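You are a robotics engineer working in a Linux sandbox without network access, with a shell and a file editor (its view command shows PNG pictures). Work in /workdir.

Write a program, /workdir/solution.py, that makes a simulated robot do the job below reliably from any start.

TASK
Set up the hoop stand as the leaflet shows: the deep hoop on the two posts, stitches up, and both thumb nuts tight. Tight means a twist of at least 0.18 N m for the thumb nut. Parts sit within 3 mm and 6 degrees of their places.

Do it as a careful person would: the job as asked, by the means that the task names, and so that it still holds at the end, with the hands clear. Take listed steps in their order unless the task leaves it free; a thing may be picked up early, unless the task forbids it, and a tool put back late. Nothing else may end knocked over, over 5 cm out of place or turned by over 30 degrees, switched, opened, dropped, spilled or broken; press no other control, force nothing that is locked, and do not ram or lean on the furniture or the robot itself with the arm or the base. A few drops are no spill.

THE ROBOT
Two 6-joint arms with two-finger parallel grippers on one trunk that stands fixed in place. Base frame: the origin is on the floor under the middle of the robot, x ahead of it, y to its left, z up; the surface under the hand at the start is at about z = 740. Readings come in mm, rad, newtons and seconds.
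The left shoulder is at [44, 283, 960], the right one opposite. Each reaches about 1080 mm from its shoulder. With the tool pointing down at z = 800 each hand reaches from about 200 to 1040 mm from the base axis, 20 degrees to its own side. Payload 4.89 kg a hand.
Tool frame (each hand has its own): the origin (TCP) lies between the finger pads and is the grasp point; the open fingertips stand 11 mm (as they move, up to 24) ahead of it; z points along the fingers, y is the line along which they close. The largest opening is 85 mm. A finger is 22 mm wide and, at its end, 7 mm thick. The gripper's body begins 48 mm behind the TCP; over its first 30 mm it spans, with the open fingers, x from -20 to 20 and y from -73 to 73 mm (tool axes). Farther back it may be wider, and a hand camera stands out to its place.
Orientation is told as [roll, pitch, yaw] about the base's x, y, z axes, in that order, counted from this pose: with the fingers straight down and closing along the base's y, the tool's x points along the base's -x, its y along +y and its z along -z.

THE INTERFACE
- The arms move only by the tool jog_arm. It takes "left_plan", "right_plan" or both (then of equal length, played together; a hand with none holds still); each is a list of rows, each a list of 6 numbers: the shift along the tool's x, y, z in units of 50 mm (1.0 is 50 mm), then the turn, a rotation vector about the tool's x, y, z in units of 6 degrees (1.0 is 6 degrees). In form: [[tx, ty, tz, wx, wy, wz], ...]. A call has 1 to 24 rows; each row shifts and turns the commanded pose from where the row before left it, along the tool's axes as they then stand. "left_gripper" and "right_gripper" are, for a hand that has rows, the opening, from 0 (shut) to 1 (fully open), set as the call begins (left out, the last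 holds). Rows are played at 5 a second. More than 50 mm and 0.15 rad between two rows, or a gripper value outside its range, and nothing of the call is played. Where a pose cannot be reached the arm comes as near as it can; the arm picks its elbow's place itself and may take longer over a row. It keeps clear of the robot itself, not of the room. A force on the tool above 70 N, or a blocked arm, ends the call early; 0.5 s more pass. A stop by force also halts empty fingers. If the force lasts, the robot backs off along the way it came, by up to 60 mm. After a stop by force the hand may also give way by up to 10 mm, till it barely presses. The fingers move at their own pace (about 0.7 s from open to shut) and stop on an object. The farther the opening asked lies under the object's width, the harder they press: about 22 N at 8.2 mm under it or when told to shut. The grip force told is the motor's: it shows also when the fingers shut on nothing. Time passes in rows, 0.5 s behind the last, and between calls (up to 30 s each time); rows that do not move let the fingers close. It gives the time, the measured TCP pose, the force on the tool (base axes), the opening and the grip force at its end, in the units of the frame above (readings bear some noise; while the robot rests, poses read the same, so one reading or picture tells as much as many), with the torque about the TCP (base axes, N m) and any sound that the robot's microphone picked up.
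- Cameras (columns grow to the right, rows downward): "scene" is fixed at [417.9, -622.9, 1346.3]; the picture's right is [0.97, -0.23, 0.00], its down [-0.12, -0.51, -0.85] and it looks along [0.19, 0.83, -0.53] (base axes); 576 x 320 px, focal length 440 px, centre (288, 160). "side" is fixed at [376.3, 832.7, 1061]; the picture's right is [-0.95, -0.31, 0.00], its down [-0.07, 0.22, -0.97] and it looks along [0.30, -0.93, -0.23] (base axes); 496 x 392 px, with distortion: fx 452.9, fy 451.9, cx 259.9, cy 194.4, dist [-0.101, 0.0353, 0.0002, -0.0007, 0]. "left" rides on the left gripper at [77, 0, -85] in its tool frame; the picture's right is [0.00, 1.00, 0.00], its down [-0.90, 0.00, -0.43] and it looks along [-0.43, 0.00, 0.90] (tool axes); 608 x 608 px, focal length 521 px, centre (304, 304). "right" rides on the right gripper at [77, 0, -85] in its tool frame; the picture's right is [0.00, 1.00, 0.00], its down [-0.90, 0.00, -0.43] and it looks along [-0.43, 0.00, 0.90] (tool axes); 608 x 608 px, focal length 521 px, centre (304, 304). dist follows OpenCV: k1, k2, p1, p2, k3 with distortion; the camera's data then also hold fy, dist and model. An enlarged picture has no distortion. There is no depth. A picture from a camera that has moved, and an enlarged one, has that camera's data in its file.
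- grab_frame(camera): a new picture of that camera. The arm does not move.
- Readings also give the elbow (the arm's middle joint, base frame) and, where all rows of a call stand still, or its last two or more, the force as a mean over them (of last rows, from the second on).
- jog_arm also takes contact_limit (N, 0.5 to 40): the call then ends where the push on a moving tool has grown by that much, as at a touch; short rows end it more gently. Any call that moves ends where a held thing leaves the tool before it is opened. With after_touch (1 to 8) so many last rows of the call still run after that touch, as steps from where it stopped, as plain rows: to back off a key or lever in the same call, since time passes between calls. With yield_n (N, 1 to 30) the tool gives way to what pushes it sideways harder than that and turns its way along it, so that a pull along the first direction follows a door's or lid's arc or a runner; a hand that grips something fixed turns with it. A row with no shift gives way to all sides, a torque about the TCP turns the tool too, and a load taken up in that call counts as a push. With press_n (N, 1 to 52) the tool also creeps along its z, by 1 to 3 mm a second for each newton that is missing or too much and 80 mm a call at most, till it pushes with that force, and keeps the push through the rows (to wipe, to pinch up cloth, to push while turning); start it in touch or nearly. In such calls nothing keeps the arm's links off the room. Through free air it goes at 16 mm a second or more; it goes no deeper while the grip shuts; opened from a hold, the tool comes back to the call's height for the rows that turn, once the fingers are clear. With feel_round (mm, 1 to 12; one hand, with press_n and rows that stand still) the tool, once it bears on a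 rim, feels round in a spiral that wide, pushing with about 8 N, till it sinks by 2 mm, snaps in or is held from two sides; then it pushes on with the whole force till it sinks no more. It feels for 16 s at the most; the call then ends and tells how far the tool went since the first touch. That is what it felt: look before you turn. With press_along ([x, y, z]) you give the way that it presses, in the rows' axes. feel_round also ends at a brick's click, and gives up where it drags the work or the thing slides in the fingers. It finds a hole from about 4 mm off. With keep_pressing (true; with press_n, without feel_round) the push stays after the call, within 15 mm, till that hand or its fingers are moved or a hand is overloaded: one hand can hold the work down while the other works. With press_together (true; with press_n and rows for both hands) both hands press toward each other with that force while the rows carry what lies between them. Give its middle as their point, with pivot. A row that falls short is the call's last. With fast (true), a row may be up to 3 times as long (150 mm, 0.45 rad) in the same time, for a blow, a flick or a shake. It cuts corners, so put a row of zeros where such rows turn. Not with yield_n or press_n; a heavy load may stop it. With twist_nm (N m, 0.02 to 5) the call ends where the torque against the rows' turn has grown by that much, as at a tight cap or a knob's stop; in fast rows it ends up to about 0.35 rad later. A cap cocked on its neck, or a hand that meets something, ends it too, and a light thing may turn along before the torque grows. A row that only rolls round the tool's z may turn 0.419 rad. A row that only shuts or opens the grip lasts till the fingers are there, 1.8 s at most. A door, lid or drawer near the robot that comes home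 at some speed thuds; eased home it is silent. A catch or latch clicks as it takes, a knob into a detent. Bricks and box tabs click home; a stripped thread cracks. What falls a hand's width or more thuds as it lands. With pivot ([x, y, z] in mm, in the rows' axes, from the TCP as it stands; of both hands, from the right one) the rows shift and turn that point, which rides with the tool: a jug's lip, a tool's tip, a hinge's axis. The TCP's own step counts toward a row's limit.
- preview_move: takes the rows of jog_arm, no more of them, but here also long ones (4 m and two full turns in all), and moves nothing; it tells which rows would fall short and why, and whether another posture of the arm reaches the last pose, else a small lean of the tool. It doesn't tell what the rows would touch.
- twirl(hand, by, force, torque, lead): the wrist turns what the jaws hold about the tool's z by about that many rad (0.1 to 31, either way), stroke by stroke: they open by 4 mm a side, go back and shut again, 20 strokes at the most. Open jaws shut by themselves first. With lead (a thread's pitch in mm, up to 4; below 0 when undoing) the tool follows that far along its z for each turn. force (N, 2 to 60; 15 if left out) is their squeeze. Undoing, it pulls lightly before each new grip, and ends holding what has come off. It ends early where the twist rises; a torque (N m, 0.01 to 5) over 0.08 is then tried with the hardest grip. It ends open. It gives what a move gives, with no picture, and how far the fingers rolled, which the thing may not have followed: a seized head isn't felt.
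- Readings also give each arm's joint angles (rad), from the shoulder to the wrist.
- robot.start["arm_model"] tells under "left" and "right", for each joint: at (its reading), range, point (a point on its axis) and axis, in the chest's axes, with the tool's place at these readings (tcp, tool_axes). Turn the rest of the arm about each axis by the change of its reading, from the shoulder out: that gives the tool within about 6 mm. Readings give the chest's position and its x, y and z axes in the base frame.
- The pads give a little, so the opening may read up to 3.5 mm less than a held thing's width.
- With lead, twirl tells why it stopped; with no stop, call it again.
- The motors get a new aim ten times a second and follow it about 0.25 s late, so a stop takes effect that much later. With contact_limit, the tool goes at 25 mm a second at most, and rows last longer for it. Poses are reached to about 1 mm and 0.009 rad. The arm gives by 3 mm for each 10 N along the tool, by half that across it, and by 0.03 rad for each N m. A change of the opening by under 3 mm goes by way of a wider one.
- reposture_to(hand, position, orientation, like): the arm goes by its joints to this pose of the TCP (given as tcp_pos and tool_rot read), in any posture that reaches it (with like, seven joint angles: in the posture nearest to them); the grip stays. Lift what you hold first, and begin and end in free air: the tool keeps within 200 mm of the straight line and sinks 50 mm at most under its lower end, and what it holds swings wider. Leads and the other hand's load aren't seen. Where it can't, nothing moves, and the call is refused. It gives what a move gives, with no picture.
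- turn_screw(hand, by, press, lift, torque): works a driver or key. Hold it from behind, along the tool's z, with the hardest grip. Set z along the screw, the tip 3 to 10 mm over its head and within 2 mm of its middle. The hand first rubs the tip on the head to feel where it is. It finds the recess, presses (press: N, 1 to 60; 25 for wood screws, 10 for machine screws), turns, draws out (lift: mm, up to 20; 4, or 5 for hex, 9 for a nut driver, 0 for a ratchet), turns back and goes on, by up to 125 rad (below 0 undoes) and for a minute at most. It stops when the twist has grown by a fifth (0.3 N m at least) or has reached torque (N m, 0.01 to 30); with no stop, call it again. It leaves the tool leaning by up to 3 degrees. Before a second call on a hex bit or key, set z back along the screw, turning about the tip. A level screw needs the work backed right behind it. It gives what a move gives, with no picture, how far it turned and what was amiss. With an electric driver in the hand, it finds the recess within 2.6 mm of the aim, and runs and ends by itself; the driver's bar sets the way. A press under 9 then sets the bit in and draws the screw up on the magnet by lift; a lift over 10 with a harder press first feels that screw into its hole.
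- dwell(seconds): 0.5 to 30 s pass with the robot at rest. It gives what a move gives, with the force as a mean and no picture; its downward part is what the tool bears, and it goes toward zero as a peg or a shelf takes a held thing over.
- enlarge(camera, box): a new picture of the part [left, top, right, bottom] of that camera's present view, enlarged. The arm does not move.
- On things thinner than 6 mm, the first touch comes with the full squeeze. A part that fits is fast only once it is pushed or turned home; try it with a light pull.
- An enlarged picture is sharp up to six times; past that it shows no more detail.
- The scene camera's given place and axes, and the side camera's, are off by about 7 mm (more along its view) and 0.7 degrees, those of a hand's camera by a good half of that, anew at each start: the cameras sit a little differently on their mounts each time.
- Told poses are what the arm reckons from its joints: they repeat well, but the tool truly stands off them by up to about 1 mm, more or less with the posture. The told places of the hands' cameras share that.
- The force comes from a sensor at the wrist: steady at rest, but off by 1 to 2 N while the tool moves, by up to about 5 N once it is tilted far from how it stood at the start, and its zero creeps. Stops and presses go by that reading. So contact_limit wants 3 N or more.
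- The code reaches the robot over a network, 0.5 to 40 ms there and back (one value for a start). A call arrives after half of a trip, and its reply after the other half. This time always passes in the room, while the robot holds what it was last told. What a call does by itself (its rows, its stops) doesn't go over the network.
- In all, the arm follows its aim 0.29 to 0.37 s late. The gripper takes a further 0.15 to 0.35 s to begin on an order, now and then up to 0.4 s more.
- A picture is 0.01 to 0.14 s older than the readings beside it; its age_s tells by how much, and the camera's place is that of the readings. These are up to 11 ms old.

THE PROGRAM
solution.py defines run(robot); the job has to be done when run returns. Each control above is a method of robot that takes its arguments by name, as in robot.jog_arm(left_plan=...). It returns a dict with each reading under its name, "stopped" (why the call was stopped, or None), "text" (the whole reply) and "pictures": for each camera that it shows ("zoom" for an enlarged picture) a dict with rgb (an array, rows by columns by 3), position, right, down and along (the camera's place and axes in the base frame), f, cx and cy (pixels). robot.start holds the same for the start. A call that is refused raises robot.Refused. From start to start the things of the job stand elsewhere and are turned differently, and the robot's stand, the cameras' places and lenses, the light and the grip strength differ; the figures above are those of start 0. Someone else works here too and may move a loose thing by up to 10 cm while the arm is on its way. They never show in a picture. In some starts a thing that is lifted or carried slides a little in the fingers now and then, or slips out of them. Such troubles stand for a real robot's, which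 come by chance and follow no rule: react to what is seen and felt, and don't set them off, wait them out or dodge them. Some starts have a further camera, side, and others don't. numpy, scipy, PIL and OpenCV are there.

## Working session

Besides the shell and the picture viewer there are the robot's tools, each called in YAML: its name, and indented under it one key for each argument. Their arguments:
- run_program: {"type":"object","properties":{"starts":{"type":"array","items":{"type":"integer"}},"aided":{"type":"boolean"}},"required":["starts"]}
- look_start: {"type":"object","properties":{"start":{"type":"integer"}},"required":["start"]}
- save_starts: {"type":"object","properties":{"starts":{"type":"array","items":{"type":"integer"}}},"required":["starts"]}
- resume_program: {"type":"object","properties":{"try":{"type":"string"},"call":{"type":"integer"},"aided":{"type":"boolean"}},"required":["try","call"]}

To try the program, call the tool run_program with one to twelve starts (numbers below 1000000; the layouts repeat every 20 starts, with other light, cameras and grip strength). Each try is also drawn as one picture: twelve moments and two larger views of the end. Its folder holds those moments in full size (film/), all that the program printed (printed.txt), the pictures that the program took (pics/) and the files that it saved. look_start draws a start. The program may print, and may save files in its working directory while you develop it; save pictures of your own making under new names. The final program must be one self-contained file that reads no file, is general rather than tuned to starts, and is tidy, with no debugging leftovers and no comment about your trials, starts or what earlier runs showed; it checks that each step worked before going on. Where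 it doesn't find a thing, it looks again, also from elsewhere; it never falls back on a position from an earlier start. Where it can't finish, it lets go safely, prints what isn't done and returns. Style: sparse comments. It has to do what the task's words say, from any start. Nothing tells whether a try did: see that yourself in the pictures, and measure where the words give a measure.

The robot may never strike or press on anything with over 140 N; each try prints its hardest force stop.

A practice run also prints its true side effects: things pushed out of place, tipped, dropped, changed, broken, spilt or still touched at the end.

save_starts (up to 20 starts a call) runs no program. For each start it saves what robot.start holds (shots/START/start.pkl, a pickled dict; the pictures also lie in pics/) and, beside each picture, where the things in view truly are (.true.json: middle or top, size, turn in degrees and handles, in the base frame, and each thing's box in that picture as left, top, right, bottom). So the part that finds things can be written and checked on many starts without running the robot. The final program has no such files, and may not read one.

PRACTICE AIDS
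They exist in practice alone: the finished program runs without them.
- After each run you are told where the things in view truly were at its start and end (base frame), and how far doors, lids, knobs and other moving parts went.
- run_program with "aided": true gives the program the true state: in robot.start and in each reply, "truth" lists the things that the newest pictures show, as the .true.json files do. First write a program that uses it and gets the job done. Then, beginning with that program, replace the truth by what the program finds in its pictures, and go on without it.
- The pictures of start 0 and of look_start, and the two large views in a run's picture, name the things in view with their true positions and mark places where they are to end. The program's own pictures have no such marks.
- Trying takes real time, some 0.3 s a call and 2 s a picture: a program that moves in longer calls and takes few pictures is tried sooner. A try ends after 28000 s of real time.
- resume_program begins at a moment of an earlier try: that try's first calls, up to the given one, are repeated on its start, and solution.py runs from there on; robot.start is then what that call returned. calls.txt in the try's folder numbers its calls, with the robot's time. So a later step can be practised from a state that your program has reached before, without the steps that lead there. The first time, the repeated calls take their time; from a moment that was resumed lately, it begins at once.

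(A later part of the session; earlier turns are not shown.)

View /workdir/dev/v.png

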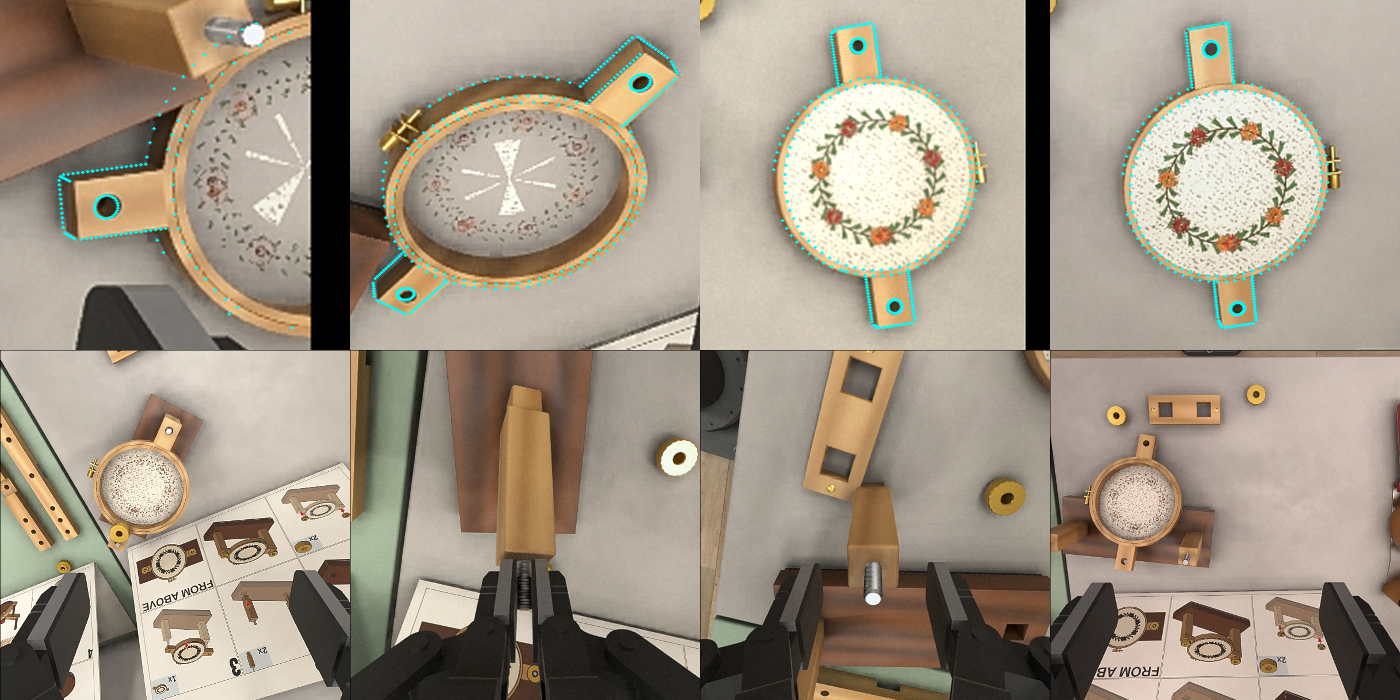

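```bash
cd /workdir; wc -l dev/src/*.py; cat dev/src/1_shapes.py dev/src/2_vision.py
```

```text
  326 dev/src/1_shapes.py
  229 dev/src/2_vision.py
  171 dev/src/3_search.py
  184 dev/src/4_hands.py
  210 dev/src/5_job.py
  121 dev/src/6_work.py
  271 dev/src/7_run.py
 1512 total
"""Assembles the hoop stand: posts into the base, hoop onto the studs, thumb nuts tight.

Lengths are in mm, angles in rad; poses are 4x4 matrices in the base frame.
"""
import collections
import contextlib
import functools
import itertools

import cv2
import numpy as np
from scipy import ndimage
from scipy.optimize import least_squares
from scipy.spatial.transform import Rotation

BENCH = 740.0
BASE_HEIGHT = 30.0
SPAN = 88.0
TENON, POST_BODY, STUD_TIP = 20.0, 85.0, 107.0
TAB, CLOTH = 14.0, 16.0
NUT_HEIGHT, NUT_RADIUS, PITCH = 14.0, 13.5, 1.25
OPEN = 85.0
CLEAR = 920.0
HOVER = 26.0
CREDIBLE = 0.58
TIGHT = 0.2
PATIENCE = 15
EX, EY, EZ = np.eye(3)


class Setback(Exception):
    """A step did not work out; it may be tried again after a fresh look."""


# ---------------------------------------------------------------- poses

def pose_of(place=(0, 0, 0), turn=(0, 0, 0)):
    pose = np.eye(4)
    pose[:3, :3] = Rotation.from_rotvec(np.array(turn, float)).as_matrix()
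    pose[:3, 3] = place
    return pose


def flat(x, y, z, yaw=0.0):
    return pose_of((x, y, z), EZ * yaw)


def tool_pose(place, yaw, pitch=0.0, roll=0.0):
    pose = pose_of(place)
    pose[:3, :3] = Rotation.from_euler('xyz', [roll, pitch, yaw]).as_matrix() @ np.diag([-1.0, 1.0, -1.0])
    return pose


def apply(pose, points):
    return np.asarray(points, float) @ pose[:3, :3].T + pose[:3, 3]


def inverse(pose):
    return np.linalg.inv(pose)


def shifted(pose, offset):
    return pose_of(offset) @ pose


def backed_off(pose, height=CLEAR):
    """The tool pose drawn back along its axis to that height, if it is lower."""
    return pose @ pose_of(EZ * max(height - pose[2, 3], 0) / pose[2, 2])


def lean(pose):
    return np.arccos(np.clip(-pose[2, 2], -1, 1))


def turned(pose, turn, centre):
    return pose_of(centre, turn) @ pose_of(-np.asarray(centre)) @ pose


def turn_between(a, b):
    return Rotation.from_matrix(b[:3, :3] @ a[:3, :3].T).as_rotvec()


def bearing(vector):
    return np.arctan2(vector[1], vector[0])


def wrap(angle, period=2 * np.pi):
    return (angle + period / 2) % period - period / 2


def norm(vectors):
    return np.linalg.norm(vectors, axis=-1)


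def unit(vectors):
    return vectors / np.maximum(norm(vectors), 1e-9)[..., None]


def spokes(count):
    angles = np.arange(count) * 2 * np.pi / count
    return np.c_[np.cos(angles), np.sin(angles), np.zeros(count)]


def spread(half, spacing):
    """Evenly spaced samples within [-half, half], clear of the ends."""
    count = max(2, int(round(2 * half / spacing)))
    return (np.arange(count) + 0.5) * 2 * half / count - half


def grid(*axes):
    return np.stack(np.meshgrid(*axes, indexing='ij'), -1).reshape(-1, len(axes)).astype(float)


# ---------------------------------------------------------------- shapes

class Box:
    def __init__(self, centre, half, colour=None, bevel=0.0, spacing=2.5):
        self.centre, self.half = np.array(centre, float), np.array(half, float)
        self.colour, self.bevel, self.spacing = colour, bevel, spacing

    def excess(self, local):
        return np.abs(local) - self.half

    def distance(self, points):
        excess = self.excess(points - self.centre)
        return norm(np.maximum(excess, 0)) + np.minimum(excess.max(-1), 0)

    def span(self, origin, rays, grow):
        half = self.half + grow
        ends = (np.array([-half, half])[:, None] - origin) / np.where(np.abs(rays) < 1e-9, 1e-9, rays)
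        return ends.min(0).max(-1), ends.max(0).min(-1)

    def hides(self, eye, points, grow):
        enter, leave = self.span(eye - self.centre, points - eye, grow - 0.5 * self.bevel)
        return (enter < leave) & (enter < 1) & (enter > 0)

    def rims(self):
        """Yields edge samples as (points, the normals of the two faces, how far those extend)."""
        axes, core = np.eye(3), self.half - self.bevel
        for i, j, k in ((0, 1, 2), (1, 2, 0), (2, 0, 1)):
            for a, b in itertools.product((-axes[j], axes[j]), (-axes[k], axes[k])):
                points = np.outer(spread(core[i] - 1, self.spacing), axes[i]) + (a + b) * core
                yield points + self.centre, a + 0 * points, b + 0 * points, 2 * core[k], 2 * core[j]

    def edges(self, eye, focal):
        """Yields (points, tangents) on the outline and on the creases that stand clear of it."""
        for points, a, b, extent_a, extent_b in self.rims():
            sight, scale = unit(eye - points), focal / norm(eye - points)
            seen_a, seen_b = (sight * a).sum(1), (sight * b).sum(1)
            tangents = np.cross(a, b)
            outward = unit(np.cross(tangents, sight))
            outward *= np.sign((outward * (a + b)).sum(1))[:, None]
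            keep = seen_a * seen_b < 0
            if self.bevel < 1:
                keep |= np.minimum(seen_a * extent_a, seen_b * extent_b) * scale > 7
            outward[seen_a * seen_b >= 0] = unit(a + b)[seen_a * seen_b >= 0]
            yield (points + self.bevel * outward)[keep], tangents[keep]

    def skin(self, spacing, inset=0.0):
        """Points on the faces, that far from their borders."""
        faces = []
        for axis in range(3):
            ticks = [np.linspace(inset - h, h - inset, int(2 * (h - inset) / spacing) + 2) for h in self.half]
            ticks[axis] = [-self.half[axis], self.half[axis]]
            faces.append(grid(*ticks))
        return np.vstack(faces) + self.centre


class Drum(Box):
    """A cylinder along z."""

    def __init__(self, radius, low, high, colour=None, spacing=2.0):
        super().__init__((0, 0, (low + high) / 2), (radius, radius, (high - low) / 2), colour, 0.0, spacing)

    def excess(self, local):
        return np.stack([norm(local[..., :2]), np.abs(local[..., 2])], -1) - self.half[1:]

    def span(self, origin, rays, grow):
        enter, leave = super().span(origin, rays, grow)
        a, b = (rays[:, :2] ** 2).sum(1) + 1e-9, rays[:, :2] @ origin[:2]
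        root = np.sqrt(np.maximum(b * b - a * (origin[:2] @ origin[:2] - (self.half[0] + grow) ** 2), 0))
        return np.maximum(enter, (-b - root) / a), np.minimum(leave, (-b + root) / a)

    def rims(self):
        radius, _, height = self.half
        radial = spokes(int(2 * np.pi * radius / self.spacing))
        for cap in (-EZ, EZ):
            yield self.centre + radial * radius + cap * height, cap + 0 * radial, radial, 2 * radius, 2 * height

    def edges(self, eye, focal):
        radius, _, height = self.half
        if self.colour != 'steel':
            yield from super().edges(eye, focal)
        if norm(eye[:2]) > radius + 0.2 * norm(eye - self.centre):
            for angle in bearing(eye) + np.array([-1, 1]) * np.arccos(radius / norm(eye[:2])):
                points = grid([radius * np.cos(angle)], [radius * np.sin(angle)], spread(height - 1, self.spacing))
                yield points + self.centre, EZ + 0 * points

    def skin(self, spacing, inset=0.0):
        radius, _, height = self.half
        rings = [(radius, z) for z in np.linspace(inset - height, height - inset, int(2 * height / spacing) + 2)]
        rings += itertools.product(np.arange(radius - inset, 0, -spacing), (-height, height))
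        return np.vstack([spokes(int(2 * np.pi * r / spacing) + 4) * r + EZ * z for r, z in rings]) + self.centre


def circle(x, z, radius, count, facing=EZ):
    radial = spokes(count)
    return radial * radius + (x, 0, z), np.cross(EZ, radial), facing


def square(x, z, half, spacing):
    along = spread(half - 1, spacing)
    tangents = np.repeat(spokes(4), len(along), 0)
    return tangents * np.tile(along, 4)[:, None] + np.cross(tangents, EZ) * half + (x, 0, z), tangents, EZ


class Shape:
    """Solids, and marks (the rims of holes and the like) as points, tangents and the way they face."""

    def __init__(self, name, solids, marks=()):
        self.name, self.solids, self.marks = name, solids, marks

    def skins(self):
        return [solid.skin(2.5 * solid.spacing, min(3.0, solid.half.min())) for solid in self.solids]

    def hull(self):
        return np.vstack([solid.skin(max(4.0, 0.7 * solid.spacing)) for solid in self.solids])

    def distance(self, points):
        return np.min([solid.distance(points) for solid in self.solids], 0)

    def hides(self, eye, points, grow=-0.4):
        return np.any([solid.hides(eye, points, grow) for solid in self.solids], 0)

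    def edges(self, eye, focal):
        """Visible edge samples: points, tangents, and which of them lie on marks."""
        lines = [line for solid in self.solids if solid.colour for line in solid.edges(eye, focal)]
        first_mark = sum(len(points) for points, _ in lines)
        lines += [(points, tangents) for points, tangents, facing in self.marks if unit(eye - points[0]) @ facing > 0.25]
        points, tangents = (np.vstack(column) for column in zip(*lines))
        seen = ~self.hides(eye, points)
        return points[seen], tangents[seen], (np.arange(len(points)) >= first_mark)[seen]


BASE = Shape('base',
             [Box((0, 0, -12), (115, 45, 12), 'walnut', 0.0, 7.0), Box((0, 0, -27), (112, 42, 3))],
             [square(side * SPAN, 0, 9.5, 1.5) for side in (-1, 1)])
POST, LOOSE_POST = (Shape('post',
                          [Box((0, 0, POST_BODY / 2), (12, 12, POST_BODY / 2), 'beech', 1.5),
                           Box((0, 0, 1 - TENON / 2), (9, 9, TENON / 2 + 1), tenon_colour, 1.0, 1.5),
                           Drum(3.9, POST_BODY, STUD_TIP - 1, 'steel')],
                          [circle(0, STUD_TIP, 3.0, 16)]) for tenon_colour in (None, 'beech'))
HOOP = Shape('hoop',
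             [Drum(66, 0, CLOTH, 'cloth', 6.0), Box((0, 0, 8), (15, 77, 5))]
             + [Box((side * 82, 0, TAB / 2), (19, 12, TAB / 2), 'beech', 0.0, 2.0) for side in (-1, 1)],
             [circle(0, CLOTH, 62, 64), circle(0, 0, 58, 64, -EZ)]
             + [circle(x, z, 4.7, 28, facing) for x in (-SPAN, SPAN) for z, facing in ((TAB, EZ), (0, -EZ))])
NUT = Shape('thumb nut',
            [Drum(NUT_RADIUS, 4, NUT_HEIGHT, 'brass'), Drum(8, 0, 4, 'brass')],
            [circle(0, NUT_HEIGHT, 4.7, 28), circle(0, 0, 4.7, 28, -EZ)])
RACK = Shape('rack', [Box((0, 0, 8), (52, 19, 8))])
LEAFLET = Shape('leaflet', [Box((1, 0, 170), (1, 600, 170), spacing=20.0)])


def fingertip(opening):
    """How far the fingertips stand ahead of the TCP."""
    return np.sqrt(57.0 ** 2 - (opening / 2 - 6.5) ** 2) - 33.3


@functools.lru_cache(32)
def gripper(opening, trail=0.0):
    """The gripper, drawn out backward by trail to cover its way in."""
    tip, gap = fingertip(opening), opening / 2
    solids = []
    for side in (-1, 1):
        solids += [Box((0, side * (gap + 4), tip - 19), (11, 4, 19)),
                   Box((0, side * (gap + 11), tip - 26), (8, 4, 20)),
                   Box((0, side * (gap + 15), tip - 50), (17, 16, 12)),
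                   Box((0, side * 36, -78), (20, 36, 34))]
    solids += [Drum(42, -200, -72), Box((-45, 0, -107), (9, 21, 22)), Box((70, 0, -100), (30, 22, 25))]
    for solid in solids:
        solid.centre[2] -= trail / 2
        solid.half[2] += trail / 2
    return Shape('gripper', solids)


class Part:
    def __init__(self, shape, pose):
        self.shape, self.pose = shape, pose

    @property
    def place(self):
        return self.pose[:3, 3]

    @property
    def middle(self):
        return apply(self.pose, self.shape.solids[0].centre)

    @property
    def yaw(self):
        return bearing(self.pose[:3, 0])

    @property
    def tilt(self):
        return np.arccos(np.clip(self.pose[2, 2], -1, 1))

    def at(self, pose):
        return Part(self.shape, pose)

    def point(self, x=0.0, y=0.0, z=0.0):
        return apply(self.pose, (x, y, z))

    def hull(self):
        return apply(self.pose, self.shape.hull)

    def distance(self, points):
        return self.shape.distance(apply(inverse(self.pose), points))

    def overlaps(self, other):
        return min(other.distance(self.hull()).min(), other.distance(self.middle)) < -4

    def hides(self, eye, points, grow=0.7):
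        into = inverse(self.pose)
        return self.shape.hides(apply(into, eye), apply(into, points), grow)


# ---------------------------------------------------------------- pictures

def ramp(values, zero, one):
    return np.clip((values - zero) / (one - zero), 0, 1)


def sample(image, pixels, outside=0.0):
    """Bilinear samples of an image at an array of (column, row) pairs."""
    count = pixels[..., 0].size
    table = np.resize(np.clip(pixels, -1e4, 1e4).astype(np.float32), (count // 1024 + 1, 1024, 2))
    values = cv2.remap(image, table, None, cv2.INTER_LINEAR, borderValue=(outside,) * 4)
    return values.reshape(-1, *image.shape[2:])[:count].reshape(pixels.shape[:-1] + image.shape[2:])


class View:
    """A picture from a hand's camera; mount is the correction to that camera's told pose."""

    def __init__(self, picture, mount, fingers):
        self.fingers = fingers
        self.told = pose_of(picture['position'])
        axes = np.stack([picture['right'], picture['down'], picture['along']], 1)
        self.told[:3, :3] = Rotation.from_matrix(axes).as_matrix()
        self.focal, self.centre = picture['f'], np.array([picture['cx'], picture['cy']]) - 0.5
        self.rgb = np.ascontiguousarray(picture['rgb'], np.uint8)
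        self.remount(mount)
        self.analyse()

    def analyse(self):
        """Balances the colours on the grey bench, then maps materials and edge directions."""
        rgb = cv2.GaussianBlur(self.rgb.astype(np.float32), (0, 0), 0.8)
        coarse = rgb[::4, ::4].reshape(-1, 3)
        grey = coarse[(np.ptp(coarse, axis=1) < 0.24 * coarse.max(1)) & (coarse.max(1) > 85)
                      & (coarse[:, 1] < 1.04 * coarse[:, [0, 2]].max(1))]
        white = np.median(grey, 0) if len(grey) > 400 else np.array([165, 155, 145], np.float32)
        rgb /= white
        hue, saturation, value = cv2.split(cv2.cvtColor(rgb, cv2.COLOR_RGB2HSV))
        hue = wrap(hue, 360.0)

        def band(low, high):
            return ramp(hue, low - 3, low) * ramp(hue, high + 3, high)

        beech = band(26, 46) * ramp(saturation, 0.16, 0.27) * ramp(value, 0.2, 0.3)
        pale = ramp(saturation, 0.3, 0.18)
        green = band(75, 170) * ramp(saturation, 0.08, 0.14)
        glare = np.maximum(ramp(self.rgb[..., :2].min(2).astype(np.float32), 228, 248), ramp(value, 1.17, 1.3))
        brass = band(37, 74) * ramp(saturation, 0.1, 0.24)
        to_warm = cv2.distanceTransform((np.maximum(beech, brass) < 0.5).astype(np.uint8), cv2.DIST_L2, 3)
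        self.colours = {
            'warm': 1 / (1 + to_warm / 4),
            'beech': beech,
            'walnut': band(-15, 25) * ramp(saturation, 0.06, 0.15) * ramp(value, 1.3, 1.0),
            'brass': np.maximum(brass, glare),
            'steel': pale,
            'cloth': np.maximum(pale * ramp(value, 0.6, 0.9), beech),
            'bench': np.maximum(ramp(saturation, 0.16, 0.12), green) * ramp(value, 0.3, 0.4)}
        red, green, blue = cv2.split(rgb)
        self.tones = cv2.merge([(red + green + blue) / 3, 0.8 * (red - blue), 0.8 * (red - green)])
        dx, dy = (cv2.Sobel(self.tones, cv2.CV_32F, *order, scale=1 / 8) for order in ((1, 0), (0, 1)))
        xx, yy, xy = (dx * dx).sum(2), (dy * dy).sum(2), (dx * dy).sum(2)
        self.grain = cv2.GaussianBlur(cv2.merge([xx - yy, 2 * xy]) / (xx + yy + 0.03 ** 2)[..., None], (0, 0), 1.0)

    def remount(self, mount):
        self.camera = self.told @ pose_of(mount[:3], mount[3:])
        self.eye, self.calibrated = self.camera[:3, 3], np.any(mount)

    def project(self, points):
        local = (points - self.eye) @ self.camera[:3, :3]
        return local[..., :2] / np.maximum(local[..., 2:], 1.0) * self.focal + self.centre

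    def on_plane(self, pixels, z):
        rays = np.c_[(pixels - self.centre) / self.focal, np.ones(len(pixels))] @ self.camera[:3, :3].T
        return self.eye + rays * ((z - self.eye[2]) / rays[:, 2:])

    def sees(self, points, others=()):
        pixels = self.project(points)
        seen = ((pixels > 6) & (pixels < np.array(self.rgb.shape[1::-1]) - 7)).all(-1)
        for part in (self.fingers, *others):
            if seen.any():
                seen[seen] = ~part.hides(self.eye, points[seen])
        return seen

    def edges(self, part, others=()):
        points, tangents, marks = part.shape.edges(apply(inverse(part.pose), self.eye), self.focal)
        points, tangents = apply(part.pose, points), tangents @ part.pose[:3, :3].T
        seen = self.sees(points, others)
        return points[seen], tangents[seen], marks[seen]

    def normals(self, points, tangents):
        along = unit(self.project(points + 0.1 * tangents) - self.project(points))
        return np.stack([-along[..., 1], along[..., 0]], -1)

    def edge_match(self, points, normals):
        """From 1 where the picture has an edge with that normal to -1 where it has one across."""
        grain = sample(self.grain, self.project(points))
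        x, y = normals[..., 0], normals[..., 1]
        return grain[..., 0] * (x * x - y * y) + grain[..., 1] * 2 * x * y

    def edge_offsets(self, pixels, normals, reach):
        """How far along each normal the likeliest edge lies (pixels), and how clear it is."""
        steps = np.arange(-reach - 1.5, reach + 1.6, 0.5)
        lines = pixels[:, None] + steps[:, None] * normals[:, None]
        sideways = (normals[:, ::-1] * (-1.5, 1.5))[:, None]
        profile = sum(sample(self.tones, lines + k * sideways) for k in (-1, 0, 1)) / 3
        slope = norm(profile[:, 2:] - profile[:, :-2])
        before, middle, after, steps = slope[:, :-2], slope[:, 1:-1], slope[:, 2:], steps[2:-2]
        merit = np.sqrt(middle) * ((middle >= before) & (middle > after)) * np.exp(-0.7 * (steps / reach) ** 2)
        best = np.arange(len(pixels)), merit.argmax(1)
        bend = np.maximum(2 * middle[best] - before[best] - after[best], 1e-6)
        offsets = steps[best[1]] + np.clip(0.25 * (after[best] - before[best]) / bend, -0.5, 0.5)
        return offsets, ramp(middle[best], 0.008, 0.03) * (merit[best] > 0)

    def colour(self, name, points):
        return sample(self.colours[name], self.project(points))


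# ---------------------------------------------------------------- fitting shapes to pictures

def slide(part, views, offsets, turns=((0, 0, 0),), others=(), centre=None):
    """The part at whichever of the shifts and turns matches the pictures' edges best."""
    centre = part.place if centre is None else centre
    best, best_score = part, -np.inf
    for turn in turns:
        trial = part.at(turned(part.pose, turn, centre))
        scores, count = np.zeros(len(offsets)), 10
        for view in views:
            points, tangents, _ = view.edges(trial, others)
            if len(points):
                scores += view.edge_match(points + offsets[:, None], view.normals(points, tangents)).sum(1)
                count += len(points)
        if scores.max() / count > best_score:
            best, best_score = trial.at(shifted(trial.pose, offsets[scores.argmax()])), scores.max() / count
    return best


def ticks(half, step):
    return np.arange(-int(half / step), int(half / step) + 1) * step


def slide_flat(part, views, reach, swing=0.0, others=()):
    step = min(norm(view.eye - part.place) / view.focal for view in views) * 2
    lever = norm(part.hull()[:, :2] - part.place[:2]).max()
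    offsets = grid(ticks(reach, step), ticks(reach, step), [0])
    return slide(part, views, offsets, np.outer(ticks(swing, 1.5 * step / lever), EZ), others)


def refine(part, views, slack, others=(), frame=None):
    """Fits the part's edges; slack is how far it may shift along and turn about the frame's axes."""
    frame = pose_of(part.place) if frame is None else frame
    axes, centre = frame[:3, :3].T, frame[:3, 3]
    stiffness = np.diag(1 / np.maximum(slack, 1e-5) ** 2)
    moved = np.zeros(6)
    for reach in (6, 5, 4, 3, 2.5, 2.5):
        lhs, rhs = stiffness.copy(), -stiffness @ moved
        for view in views:
            points, tangents, _ = view.edges(part, others)
            if not len(points):
                continue
            pixels, normals = view.project(points), view.normals(points, tangents)
            offsets, clear = view.edge_offsets(pixels, normals, reach)
            motions = [axis + 0 * points for axis in axes] + [np.cross(axis, points - centre) for axis in axes]
            rates = np.stack([((view.project(points + 1e-3 * m) - pixels) * normals).sum(1) for m in motions], 1) * 1e3
            weights = 0.5 * clear / (1 + (offsets / (0.35 * reach)) ** 2)
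            lhs += rates.T @ (rates * weights[:, None])
            rhs += rates.T @ (offsets * weights)
        step = np.linalg.solve(lhs, rhs)
        moved += step
        part = part.at(shifted(turned(part.pose, step[3:] @ axes, centre), step[:3] @ axes))
        centre = centre + step[:3] @ axes
    return part


def support(part, view, others=()):
    """The shares of the part's outline, marks and colours that the picture bears out; nan where unseen."""
    points, tangents, marks = view.edges(part, others)
    if len(points) < 20:
        return np.full(3, np.nan)
    normals = view.normals(points, tangents)
    offsets, clear = view.edge_offsets(view.project(points), normals, 3)
    leeway = np.maximum(1.0, 0.4 * view.focal / norm(points - view.eye))
    met = (np.abs(offsets) < leeway) & (clear > 0.2) & (view.edge_match(points, normals) > 0.05)
    tints = []
    for solid, skin in zip(part.shape.solids, part.shape.skins):
        skin = apply(part.pose, skin[~part.shape.hides(apply(inverse(part.pose), view.eye), skin, -0.05)])
        skin = skin[view.sees(skin, others)]
        if solid.colour and len(skin):
            tints.extend(view.colour(solid.colour, skin))
    samples = zip((met[~marks], met[marks], tints), (8, 18, 8))
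    return np.array([np.mean(values) if len(values) >= least else np.nan for values, least in samples])


def credence(part, views, others=()):
    """The weakest kind of support, each kind averaged over the pictures that show it."""
    table = np.array([support(part, view, others) for view in views])
    kinds = [column[np.isfinite(column)].mean() for column in table.T if np.isfinite(column).any()]
    return min(kinds) if len(kinds) >= 2 else 0.0


def witnesses(part, views, others=()):
    """The pictures that show the part, give or take the cameras' errors."""
    return [view for view in views
            if credence(refine(part, [view], (0.5, 0.5, 0.5, 0, 0, 0), others), [view], others) > CREDIBLE]


def calibrate(views, fits, height, others=()):
    """The camera mount under which a level part at that height, fitted in each view alone, is in one place."""
    sightings = []
    for view, fit in zip(views, fits):
        points, tangents, _ = view.edges(fit, others)
        pixels, normals = view.project(points), view.normals(points, tangents)
        offsets, clear = view.edge_offsets(pixels, normals, 2.5)
        sightings.append((view, apply(inverse(fit.pose), points), pixels + offsets[:, None] * normals,
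                          normals * np.sqrt(clear / (1 + (offsets / 0.8) ** 2))[:, None]))
    yaws = [fit.yaw - wrap(fit.yaw - fits[0].yaw, np.pi) for fit in fits]

    def misfit(x):
        gaps = []
        for (view, points, pixels, normals), yaw, wobble in zip(sightings, yaws, x[10:].reshape(-1, 6)):
            view.remount(x[:6] + wobble)
            gaps.extend(((view.project(apply(flat(*x[6:9], yaw + x[9]), points)) - pixels) * normals).sum(1))
        return np.r_[gaps, (x - start) / slack]

    slack = np.r_[[3] * 3, [0.006] * 3, 50, 50, 0.7, 1, ([0.15] * 3 + [0.0005] * 3) * len(views)]
    start = np.r_[np.zeros(6), fits[0].place[:2], height, 0, np.zeros(6 * len(views))]
    x = least_squares(misfit, start, x_scale=slack).x
    if np.abs((x - start) / slack).max() > 5:
        raise Setback('the pictures taken to calibrate the camera disagree')
    return x[:6]
```

```bash
cd /workdir; cat dev/src/3_search.py dev/src/4_hands.py
```

```text
# ---------------------------------------------------------------- searching the bench

CELL = 2.0
AREA = np.stack(np.meshgrid(np.arange(300, 1000, CELL), np.arange(-400, 550, CELL), [0], indexing='ij'), -1)[:, :, 0]


def rings(*radii):
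    return np.vstack([spokes(int(4 * radius) + 4) * radius for radius in radii])


def patch(x, y):
    return grid(ticks(x, CELL), ticks(y, CELL), [0])


def frame(x, y):
    return np.vstack([grid(ticks(x, CELL), [-y, y], [0]), grid([-x, x], ticks(y, CELL), [0])])


class Look:
    """How a resting shape looks from above.

    Each sign is (height, points, colour, whether the points show that colour); rests are the poses
    that the shape may then have, and period is the turn after which the signs repeat.
    """

    def __init__(self, shape, rests, period, signs, tries):
        self.shape, self.rests, self.period, self.signs, self.tries = shape, rests, period, signs, tries
        self.size = max(norm(points).max() for _, points, _, _ in signs)
        self.yaws = np.linspace(0, period, int(period * self.size / 9) + 1, endpoint=False)

    def guesses(self, view):
        """Yields the poses at which the picture's colours fit best."""
        maps = {(z, colour): view.colour(colour, AREA + EZ * z) for z, _, colour, _ in self.signs}
        best, best_yaw = np.zeros((2, *AREA.shape[:2]))
        for yaw in self.yaws:
            score = 1.0
            for z, points, colour, shown in self.signs:
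                cells = np.round(apply(flat(0, 0, 0, yaw), points)[:, :2] / CELL).astype(int)
                kernel = np.zeros((2 * np.abs(cells).max() + 1,) * 2, np.float32)
                np.add.at(kernel, tuple((cells + len(kernel) // 2).T), 1 / len(cells))
                share = cv2.filter2D(maps[z, colour], -1, kernel, borderType=cv2.BORDER_CONSTANT)
                score = score * (share if shown else 1 - share)
            best_yaw[score > best], best = yaw, np.maximum(best, score)
        for _ in range(self.tries):
            cell = np.unravel_index(best.argmax(), best.shape)
            if best[cell] < 0.12:
                return
            yield flat(*AREA[cell], best_yaw[cell])
            best[norm(AREA - AREA[cell]) < 16] = 0


BASE_LOOK = Look(BASE, [flat(0, 0, BENCH + BASE_HEIGHT)], np.pi,
                 [(BENCH + 24, patch(112, 42), 'walnut', True), (BENCH + 24, frame(124, 54), 'walnut', False)], 2)
HOOP_LOOK = Look(HOOP, [flat(0, 0, BENCH)], np.pi,
                 [(BENCH + CLOTH, rings(64), 'beech', True), (BENCH + CLOTH, rings(10, 52, 57), 'steel', True),
                  (BENCH + CLOTH, grid([-98, -78, -74, -70, 70, 74, 78, 98], ticks(10, CELL), [0]), 'beech', True)], 1)
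NUT_LOOK = Look(NUT, [flat(0, 0, BENCH)], 0.0,
                [(BENCH + 12, rings(8, 10, 12), 'brass', True), (BENCH + 12, rings(17, 19), 'brass', False)], 6)
POST_LOOK = Look(POST, [flat(0, 0, BENCH + TENON, yaw) for yaw in np.arange(6) * np.pi / 12], 0.0,
                 [(BENCH + z, rings(7, 11), 'beech', True) for z in (30, 50, 70, 90, 103)]
                 + [(BENCH + 103, rings(21), 'beech', False), (BENCH + 123, rings(1, 2), 'beech', False)], 6)


def on_bench(part, views, reach, others=(), sag=0.5):
    """The resting part fitted within that reach of where it is thought to be."""
    swing = {NUT: 0.0, POST: 0.13}.get(part.shape, 0.07)
    part = slide_flat(part, views, reach, swing, others)
    if views[0].calibrated:
        return refine(part, views, (5, 5, sag if swing else 0.1, 0, 0, swing), others)
    axes = np.array([EX, EY, unit(views[0].eye - part.place)])
    part = slide(part, views, grid(ticks(7, 1), ticks(7, 1), ticks(15, 2.5)) @ axes, others=others)
    return refine(slide_flat(part, views, 2, swing / 2, others), views, (5, 5, 5, 0.02, 0.02, swing), others)


def sightings(look, views, others=(), hints=()):
    """Fits of parts with that look to single pictures, the most credible first."""
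    scored = []
    for view in views:
        guesses = [Part(look.shape, guess @ rest) for guess in look.guesses(view) for rest in look.rests]
        for guess in (*guesses, *hints):
            part = on_bench(guess, [view], 7 + look.size / 10, others)
            scored.append((credence(part, [view], others), part))
    return [part for score, part in sorted(scored, key=lambda pair: -pair[0]) if score > CREDIBLE]


def search(look, views, others=(), hints=()):
    """The parts with that look that several pictures show, the best supported first."""
    scored, tried = [], []
    for part in sightings(look, views, others, hints):
        if all(norm(part.place - place) > 2.5 for place in tried):
            tried.append(part.place)
            shown = witnesses(part, views, others)
            if len(shown) >= 2:
                part = on_bench(part, shown, 0, others, 0.1)
                scored.append((len(shown) * credence(part, shown, others), part))
    found = []
    for _, part in sorted(scored, key=lambda pair: -pair[0]):
        if not any(part.overlaps(other) for other in found):
            found.append(part)
    return found


def on_map(chart, points):
    """Looks the points up in a chart that has a value for each cell of AREA."""
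    return sample(chart.astype(np.float32), (points - AREA[0, 0])[..., 1::-1] / CELL)


def bare_share(views, others):
    """For each cell of the bench, the share of the pictures that see it in which it is bare."""
    points = AREA + EZ * BENCH
    seen = [view.sees(points, others) for view in views]
    return sum(view.colour('bench', points) * mask for view, mask in zip(views, seen)) / np.maximum(sum(seen), 1)


def stands_out(view, others, backdrop, points):
    """Which of the points are seen against the base, the cloth or what was bare bench."""
    pixels = view.project(points)
    behind = view.on_plane(pixels, BENCH)
    plain = on_map(backdrop, behind) > 0.9
    for part in others:
        if part.shape is not BASE:
            plain &= ~part.hides(view.eye, behind, 4.0)
    for cloth in (part.point(z=CLOTH) for part in others if part.shape is HOOP):
        plain |= norm(view.on_plane(pixels, cloth[2]) - cloth) < 57
    return plain


def loose_matter(views, others, backdrop, points):
    """Which of the points, going by the pictures, lie in wood or brass that is none of the known parts."""
    warm = np.array([view.colour('warm', points) > 0.7 for view in views])
    matter = warm.sum(0) >= 2
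    seen = np.array([view.sees(points[matter], others) for view in views])
    plain = np.array([stands_out(view, others, backdrop, points[matter]) for view in views])
    warm = warm[:, matter] & seen
    matter[matter] = (warm.sum(0) >= 0.8 * seen.sum(0)) & ((warm & plain).sum(0) >= 2)
    for other in others:
        matter[matter] = other.distance(points[matter]) > 5
    return matter


def tumble(core, cloud, views, random):
    """The pose near the cloud in which the core's points best cover wood or brass in the pictures."""
    count, kept, lever = 800, 100, norm(core - core.mean(0)).max()
    corner = cloud.min(0) - 20
    near = np.zeros(np.int_(np.ptp(cloud, axis=0) / 4) + 11, bool)
    near[tuple(np.int_((cloud - corner) / 4).T)] = True
    near = ndimage.binary_dilation(near, iterations=3)
    arms = core - core.mean(0)
    turns = Rotation.random(count, random)
    places = random.choice(cloud, count) - turns.apply(random.choice(arms, count))
    for step in np.geomspace(lever / 4, 0.4, 40):
        points = arms @ turns.as_matrix().transpose(0, 2, 1) + places[:, None]
        allowed = ndimage.map_coordinates(near, (points - corner).T / 4 - 0.5, order=0).T & (points[..., 2] > BENCH)
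        best = np.argsort(-(sum(view.colour('warm', points) for view in views) * allowed).mean(1))[:kept]
        parents = np.resize(best, count)
        shifts, swings = random.normal(0, step, (2, count, 3)) * (np.arange(count) >= kept)[:, None]
        places, turns = places[parents] + shifts, Rotation.from_rotvec(swings / lever) * turns[parents]
    return pose_of(places[0], turns[0].as_rotvec()) @ pose_of(-core.mean(0))


def levelled(part):
    """The part exactly level and on the bench, as far as it nearly is."""
    if part.shape is NUT:
        part = part.at(part.pose @ flat(0, 0, 0, bearing(part.pose[2])))
    up = max([*part.pose[:3, :3].T, *-part.pose[:3, :3].T], key=lambda axis: axis[2])
    if norm(up[:2]) * norm(part.hull() - part.middle).max() < 2:
        part = part.at(turned(part.pose, np.cross(up, EZ), part.middle))
    gap = part.hull()[:, 2].min() - BENCH
    return part.at(shifted(part.pose, -EZ * gap)) if gap < 1.8 else part


# ---------------------------------------------------------------- the hands

class Rig:
    """The robot, its newest readings, and the height at which an empty hand passes over all parts."""

    def __init__(self, robot):
        self.robot, self.readings = robot, robot.start
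        self.headroom = CLEAR

    def ask(self, control, **arguments):
        try:
            return getattr(self.robot, control)(**arguments)
        except self.robot.Refused as refusal:
            raise Setback(f'{control} was refused: {refusal}') from None

    def act(self, control, **arguments):
        self.readings = self.ask(control, **arguments)
        return self.readings['stopped']


class Hand:
    CAMERA = np.array([76.7, 0, -84.8])
    GAZE = np.array([-0.43, 0, 0.903])

    def __init__(self, rig, side):
        self.rig, self.side = rig, side
        self.sign = 1 if side == 'left' else -1
        self.shoulder = np.add(rig.readings['chest position'], rig.readings['arm_model'][side]['point'][0])
        self.aim = self.pose
        self.mount = np.zeros(6)
        self.hold = self.source = None

    def reading(self, name):
        return np.array(self.rig.readings[f'{self.side}_{name}'], float)

    @property
    def pose(self):
        return tool_pose(self.reading('tcp_pos'), *self.reading('tool_rot')[::-1])

    @property
    def width(self):
        return float(self.reading('gripper_width'))

    @property
    def load(self):
        """The held part in the base frame; hold is the same in the tool's."""
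        return self.hold and self.hold.at(self.pose @ self.hold.pose)

    def wrist(self, pose):
        """Where the three wrist joints are, from the tool back to the forearm."""
        last = pose[:3, 3] - 242 * pose[:3, 2]
        offset = last - self.shoulder
        ahead = flat(0, 0, 0, bearing(offset) + self.sign * np.arcsin(134 / max(norm(offset[:2]), 135)))[:3, 0]
        across = np.cross(EZ, ahead)
        middle = last - 100 * unit(np.cross(pose[:3, 2], across))
        return np.array([last, middle, middle + self.sign * 134 * across])

    def posture(self, pose):
        """The bearing of the arm's plane, and how far its two long links stretch (817 at most)."""
        offset = self.wrist(pose)[2] - self.shoulder
        return bearing(offset), norm(offset)

    def heading(self, place):
        return self.posture(tool_pose(place, 0))[0]

    def roll(self, pose):
        """How far the wrist is turned from the middle of its range."""
        return wrap(bearing(-pose[:3, 0]) - self.posture(pose)[0])

    def reaches(self, *poses):
        return all(250 < self.posture(pose)[1] < 805 and abs(self.roll(pose)) < 2.8 for pose in poses)

    def drawn_in(self, pose):
        """The pose, moved toward the shoulder if the arm does not stretch that far."""
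        while self.posture(pose)[1] > 809:
            pose = shifted(pose, unit((self.shoulder - pose[:3, 3]) * (1, 1, 0)))
        return pose

    def coordinates(self, pose):
        """Place, yaw, pitch and roll, with the yaw counted so that the wrist never passes its stop."""
        roll, pitch, yaw = Rotation.from_matrix(pose[:3, :3] * (-1, 1, -1)).as_euler('xyz')
        azimuth = self.posture(pose)[0]
        return np.r_[pose[:3, 3], azimuth + wrap(yaw - azimuth), pitch, roll]

    def follow(self, poses, opening=None, **options):
        """Plays the poses as rows; returns why the arm stopped short, or None."""
        if opening is not None:
            options[f'{self.side}_gripper'] = opening / OPEN
        for first in range(0, len(poses), 24):
            rows = []
            for pose in poses[first:first + 24]:
                step, self.aim = inverse(self.aim) @ pose, pose
                rows.append(np.r_[step[:3, 3] / 50, turn_between(np.eye(4), step) / np.radians(6)].tolist())
            stopped = self.rig.act('jog_arm', **{f'{self.side}_plan': rows}, **options)
            if stopped or 'press_n' in options:
                self.aim = self.pose
            if stopped:
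                return stopped
        return None

    def line(self, start, end, stride, eased=True):
        start, end = self.coordinates(start), self.coordinates(end)
        length = max(norm((end - start)[:3]), 340 * np.abs((end - start)[3:]).sum())
        shares = np.linspace(0, 1, int(length * (np.pi / 2 if eased else 1) / stride) + 2)[1:]
        shares = (1 - np.cos(np.pi * shares)) / 2 if eased else shares
        return [self.drawn_in(tool_pose(c[:3], *c[3:])) for c in start + np.outer(shares, end - start)]

    def move(self, goal, opening=None, stride=48.0):
        stopped = self.follow(self.line(self.aim, goal, stride), opening)
        if stopped:
            raise Setback(f'the {self.side} hand was {stopped}')
        if norm(self.pose[:3, 3] - self.aim[:3, 3]) > 2.5 or norm(turn_between(self.pose, self.aim)) > 0.02:
            self.aim = self.pose
            self.follow(self.line(self.aim, goal, stride))

    def feel(self, goal, stride=5.0):
        """Moves slowly toward the goal; tells whether something was touched on the way."""
        return bool(self.follow(self.line(self.aim, goal, stride, False), contact_limit=4.0))

    def settle(self, goal, point):
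        """Goes to the goal, making up for the joints' play as it shows at the given point."""
        self.move(goal, stride=20.0)
        local = apply(inverse(goal), point)
        for _ in range(4):
            error = point - apply(self.pose, local)
            if norm(error[:2]) < 0.25:
                break
            self.follow([shifted(self.aim, 0.8 * error * (1, 1, 0))])

    def rise(self, height):
        if self.aim[2, 3] < height - 1:
            self.move(backed_off(self.aim, height), stride=20.0)

    def travel(self, goal, opening=OPEN):
        """Goes to the goal, or to as near above it as lets the empty hand pass over all parts."""
        self.rise(self.rig.headroom)
        self.move(backed_off(goal, self.rig.headroom), opening)

    def grip(self, opening):
        self.follow([self.aim] * 3, opening)

    def release(self):
        self.hold = None
        self.grip(max(self.width, 26) + 14)

    def park(self):
        home = tool_pose((430, self.sign * 480, 1050), 0)
        if norm(self.aim[:3, 3] - home[:3, 3]) > 20:
            self.travel(home)

    def look(self):
        picture = self.rig.ask('grab_frame', camera=self.side)['pictures'][self.side]
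        return View(picture, self.mount, Part(gripper(self.width), self.pose))

    def watch_load(self, view, others):
        """Measures how the load sits in the fingers, in which it may have slid or pivoted."""
        tool, load = self.pose, self.load
        pads = tool @ pose_of(EZ * 15)
        offsets = grid(ticks(9, 0.6), [0], ticks(12, 0.6)) @ tool[:3, :3].T
        turns = np.outer(ticks(0.25, 1.2 / norm(load.hull() - pads[:3, 3]).max()), tool[:3, 1])
        slid = slide(load, [view], offsets, turns, others, pads[:3, 3])
        slid = refine(slid, [view], (2, 0.2, 2, 0.002, 0.03, 0.001), others, pads)
        kept = refine(load, [view], (0.5, 0.3, 0.5, 0.002, 0.005, 0.001), others, pads)
        load = slid if credence(slid, [view], others) > credence(kept, [view], others) + 0.04 else kept
        if credence(load, [view], others) < 0.45:
            raise Setback(f'the {load.shape.name} does not sit in the fingers as it should')
        self.hold = load.at(inverse(tool) @ load.pose)

    def peer(self, point, distance, yaw, pitch, aside=0.0):
        """Looks at the point from that far, leaning toward the shoulder if the arm needs it."""
        for pitch in np.arange(pitch, pitch - 0.9, -0.03):
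            pose = tool_pose(point, yaw, pitch) @ pose_of(aside * EY - self.CAMERA - distance * self.GAZE)
            if self.posture(pose)[1] < 805:
                break
        self.travel(pose)
        return self.look()

    def circle_round(self, point, distance):
        """Pictures of the point from five sides."""
        stances = ((80, -0.8, 0.1, 60), (0, -0.8, 0, -30), (0, 0, -0.2, 0), (0, 0.8, 0, 30), (80, 0.8, 0.1, -60))
        return [self.peer(point, distance + farther, self.heading(point) + yaw, pitch, aside)
                for farther, yaw, pitch, aside in stances]
```

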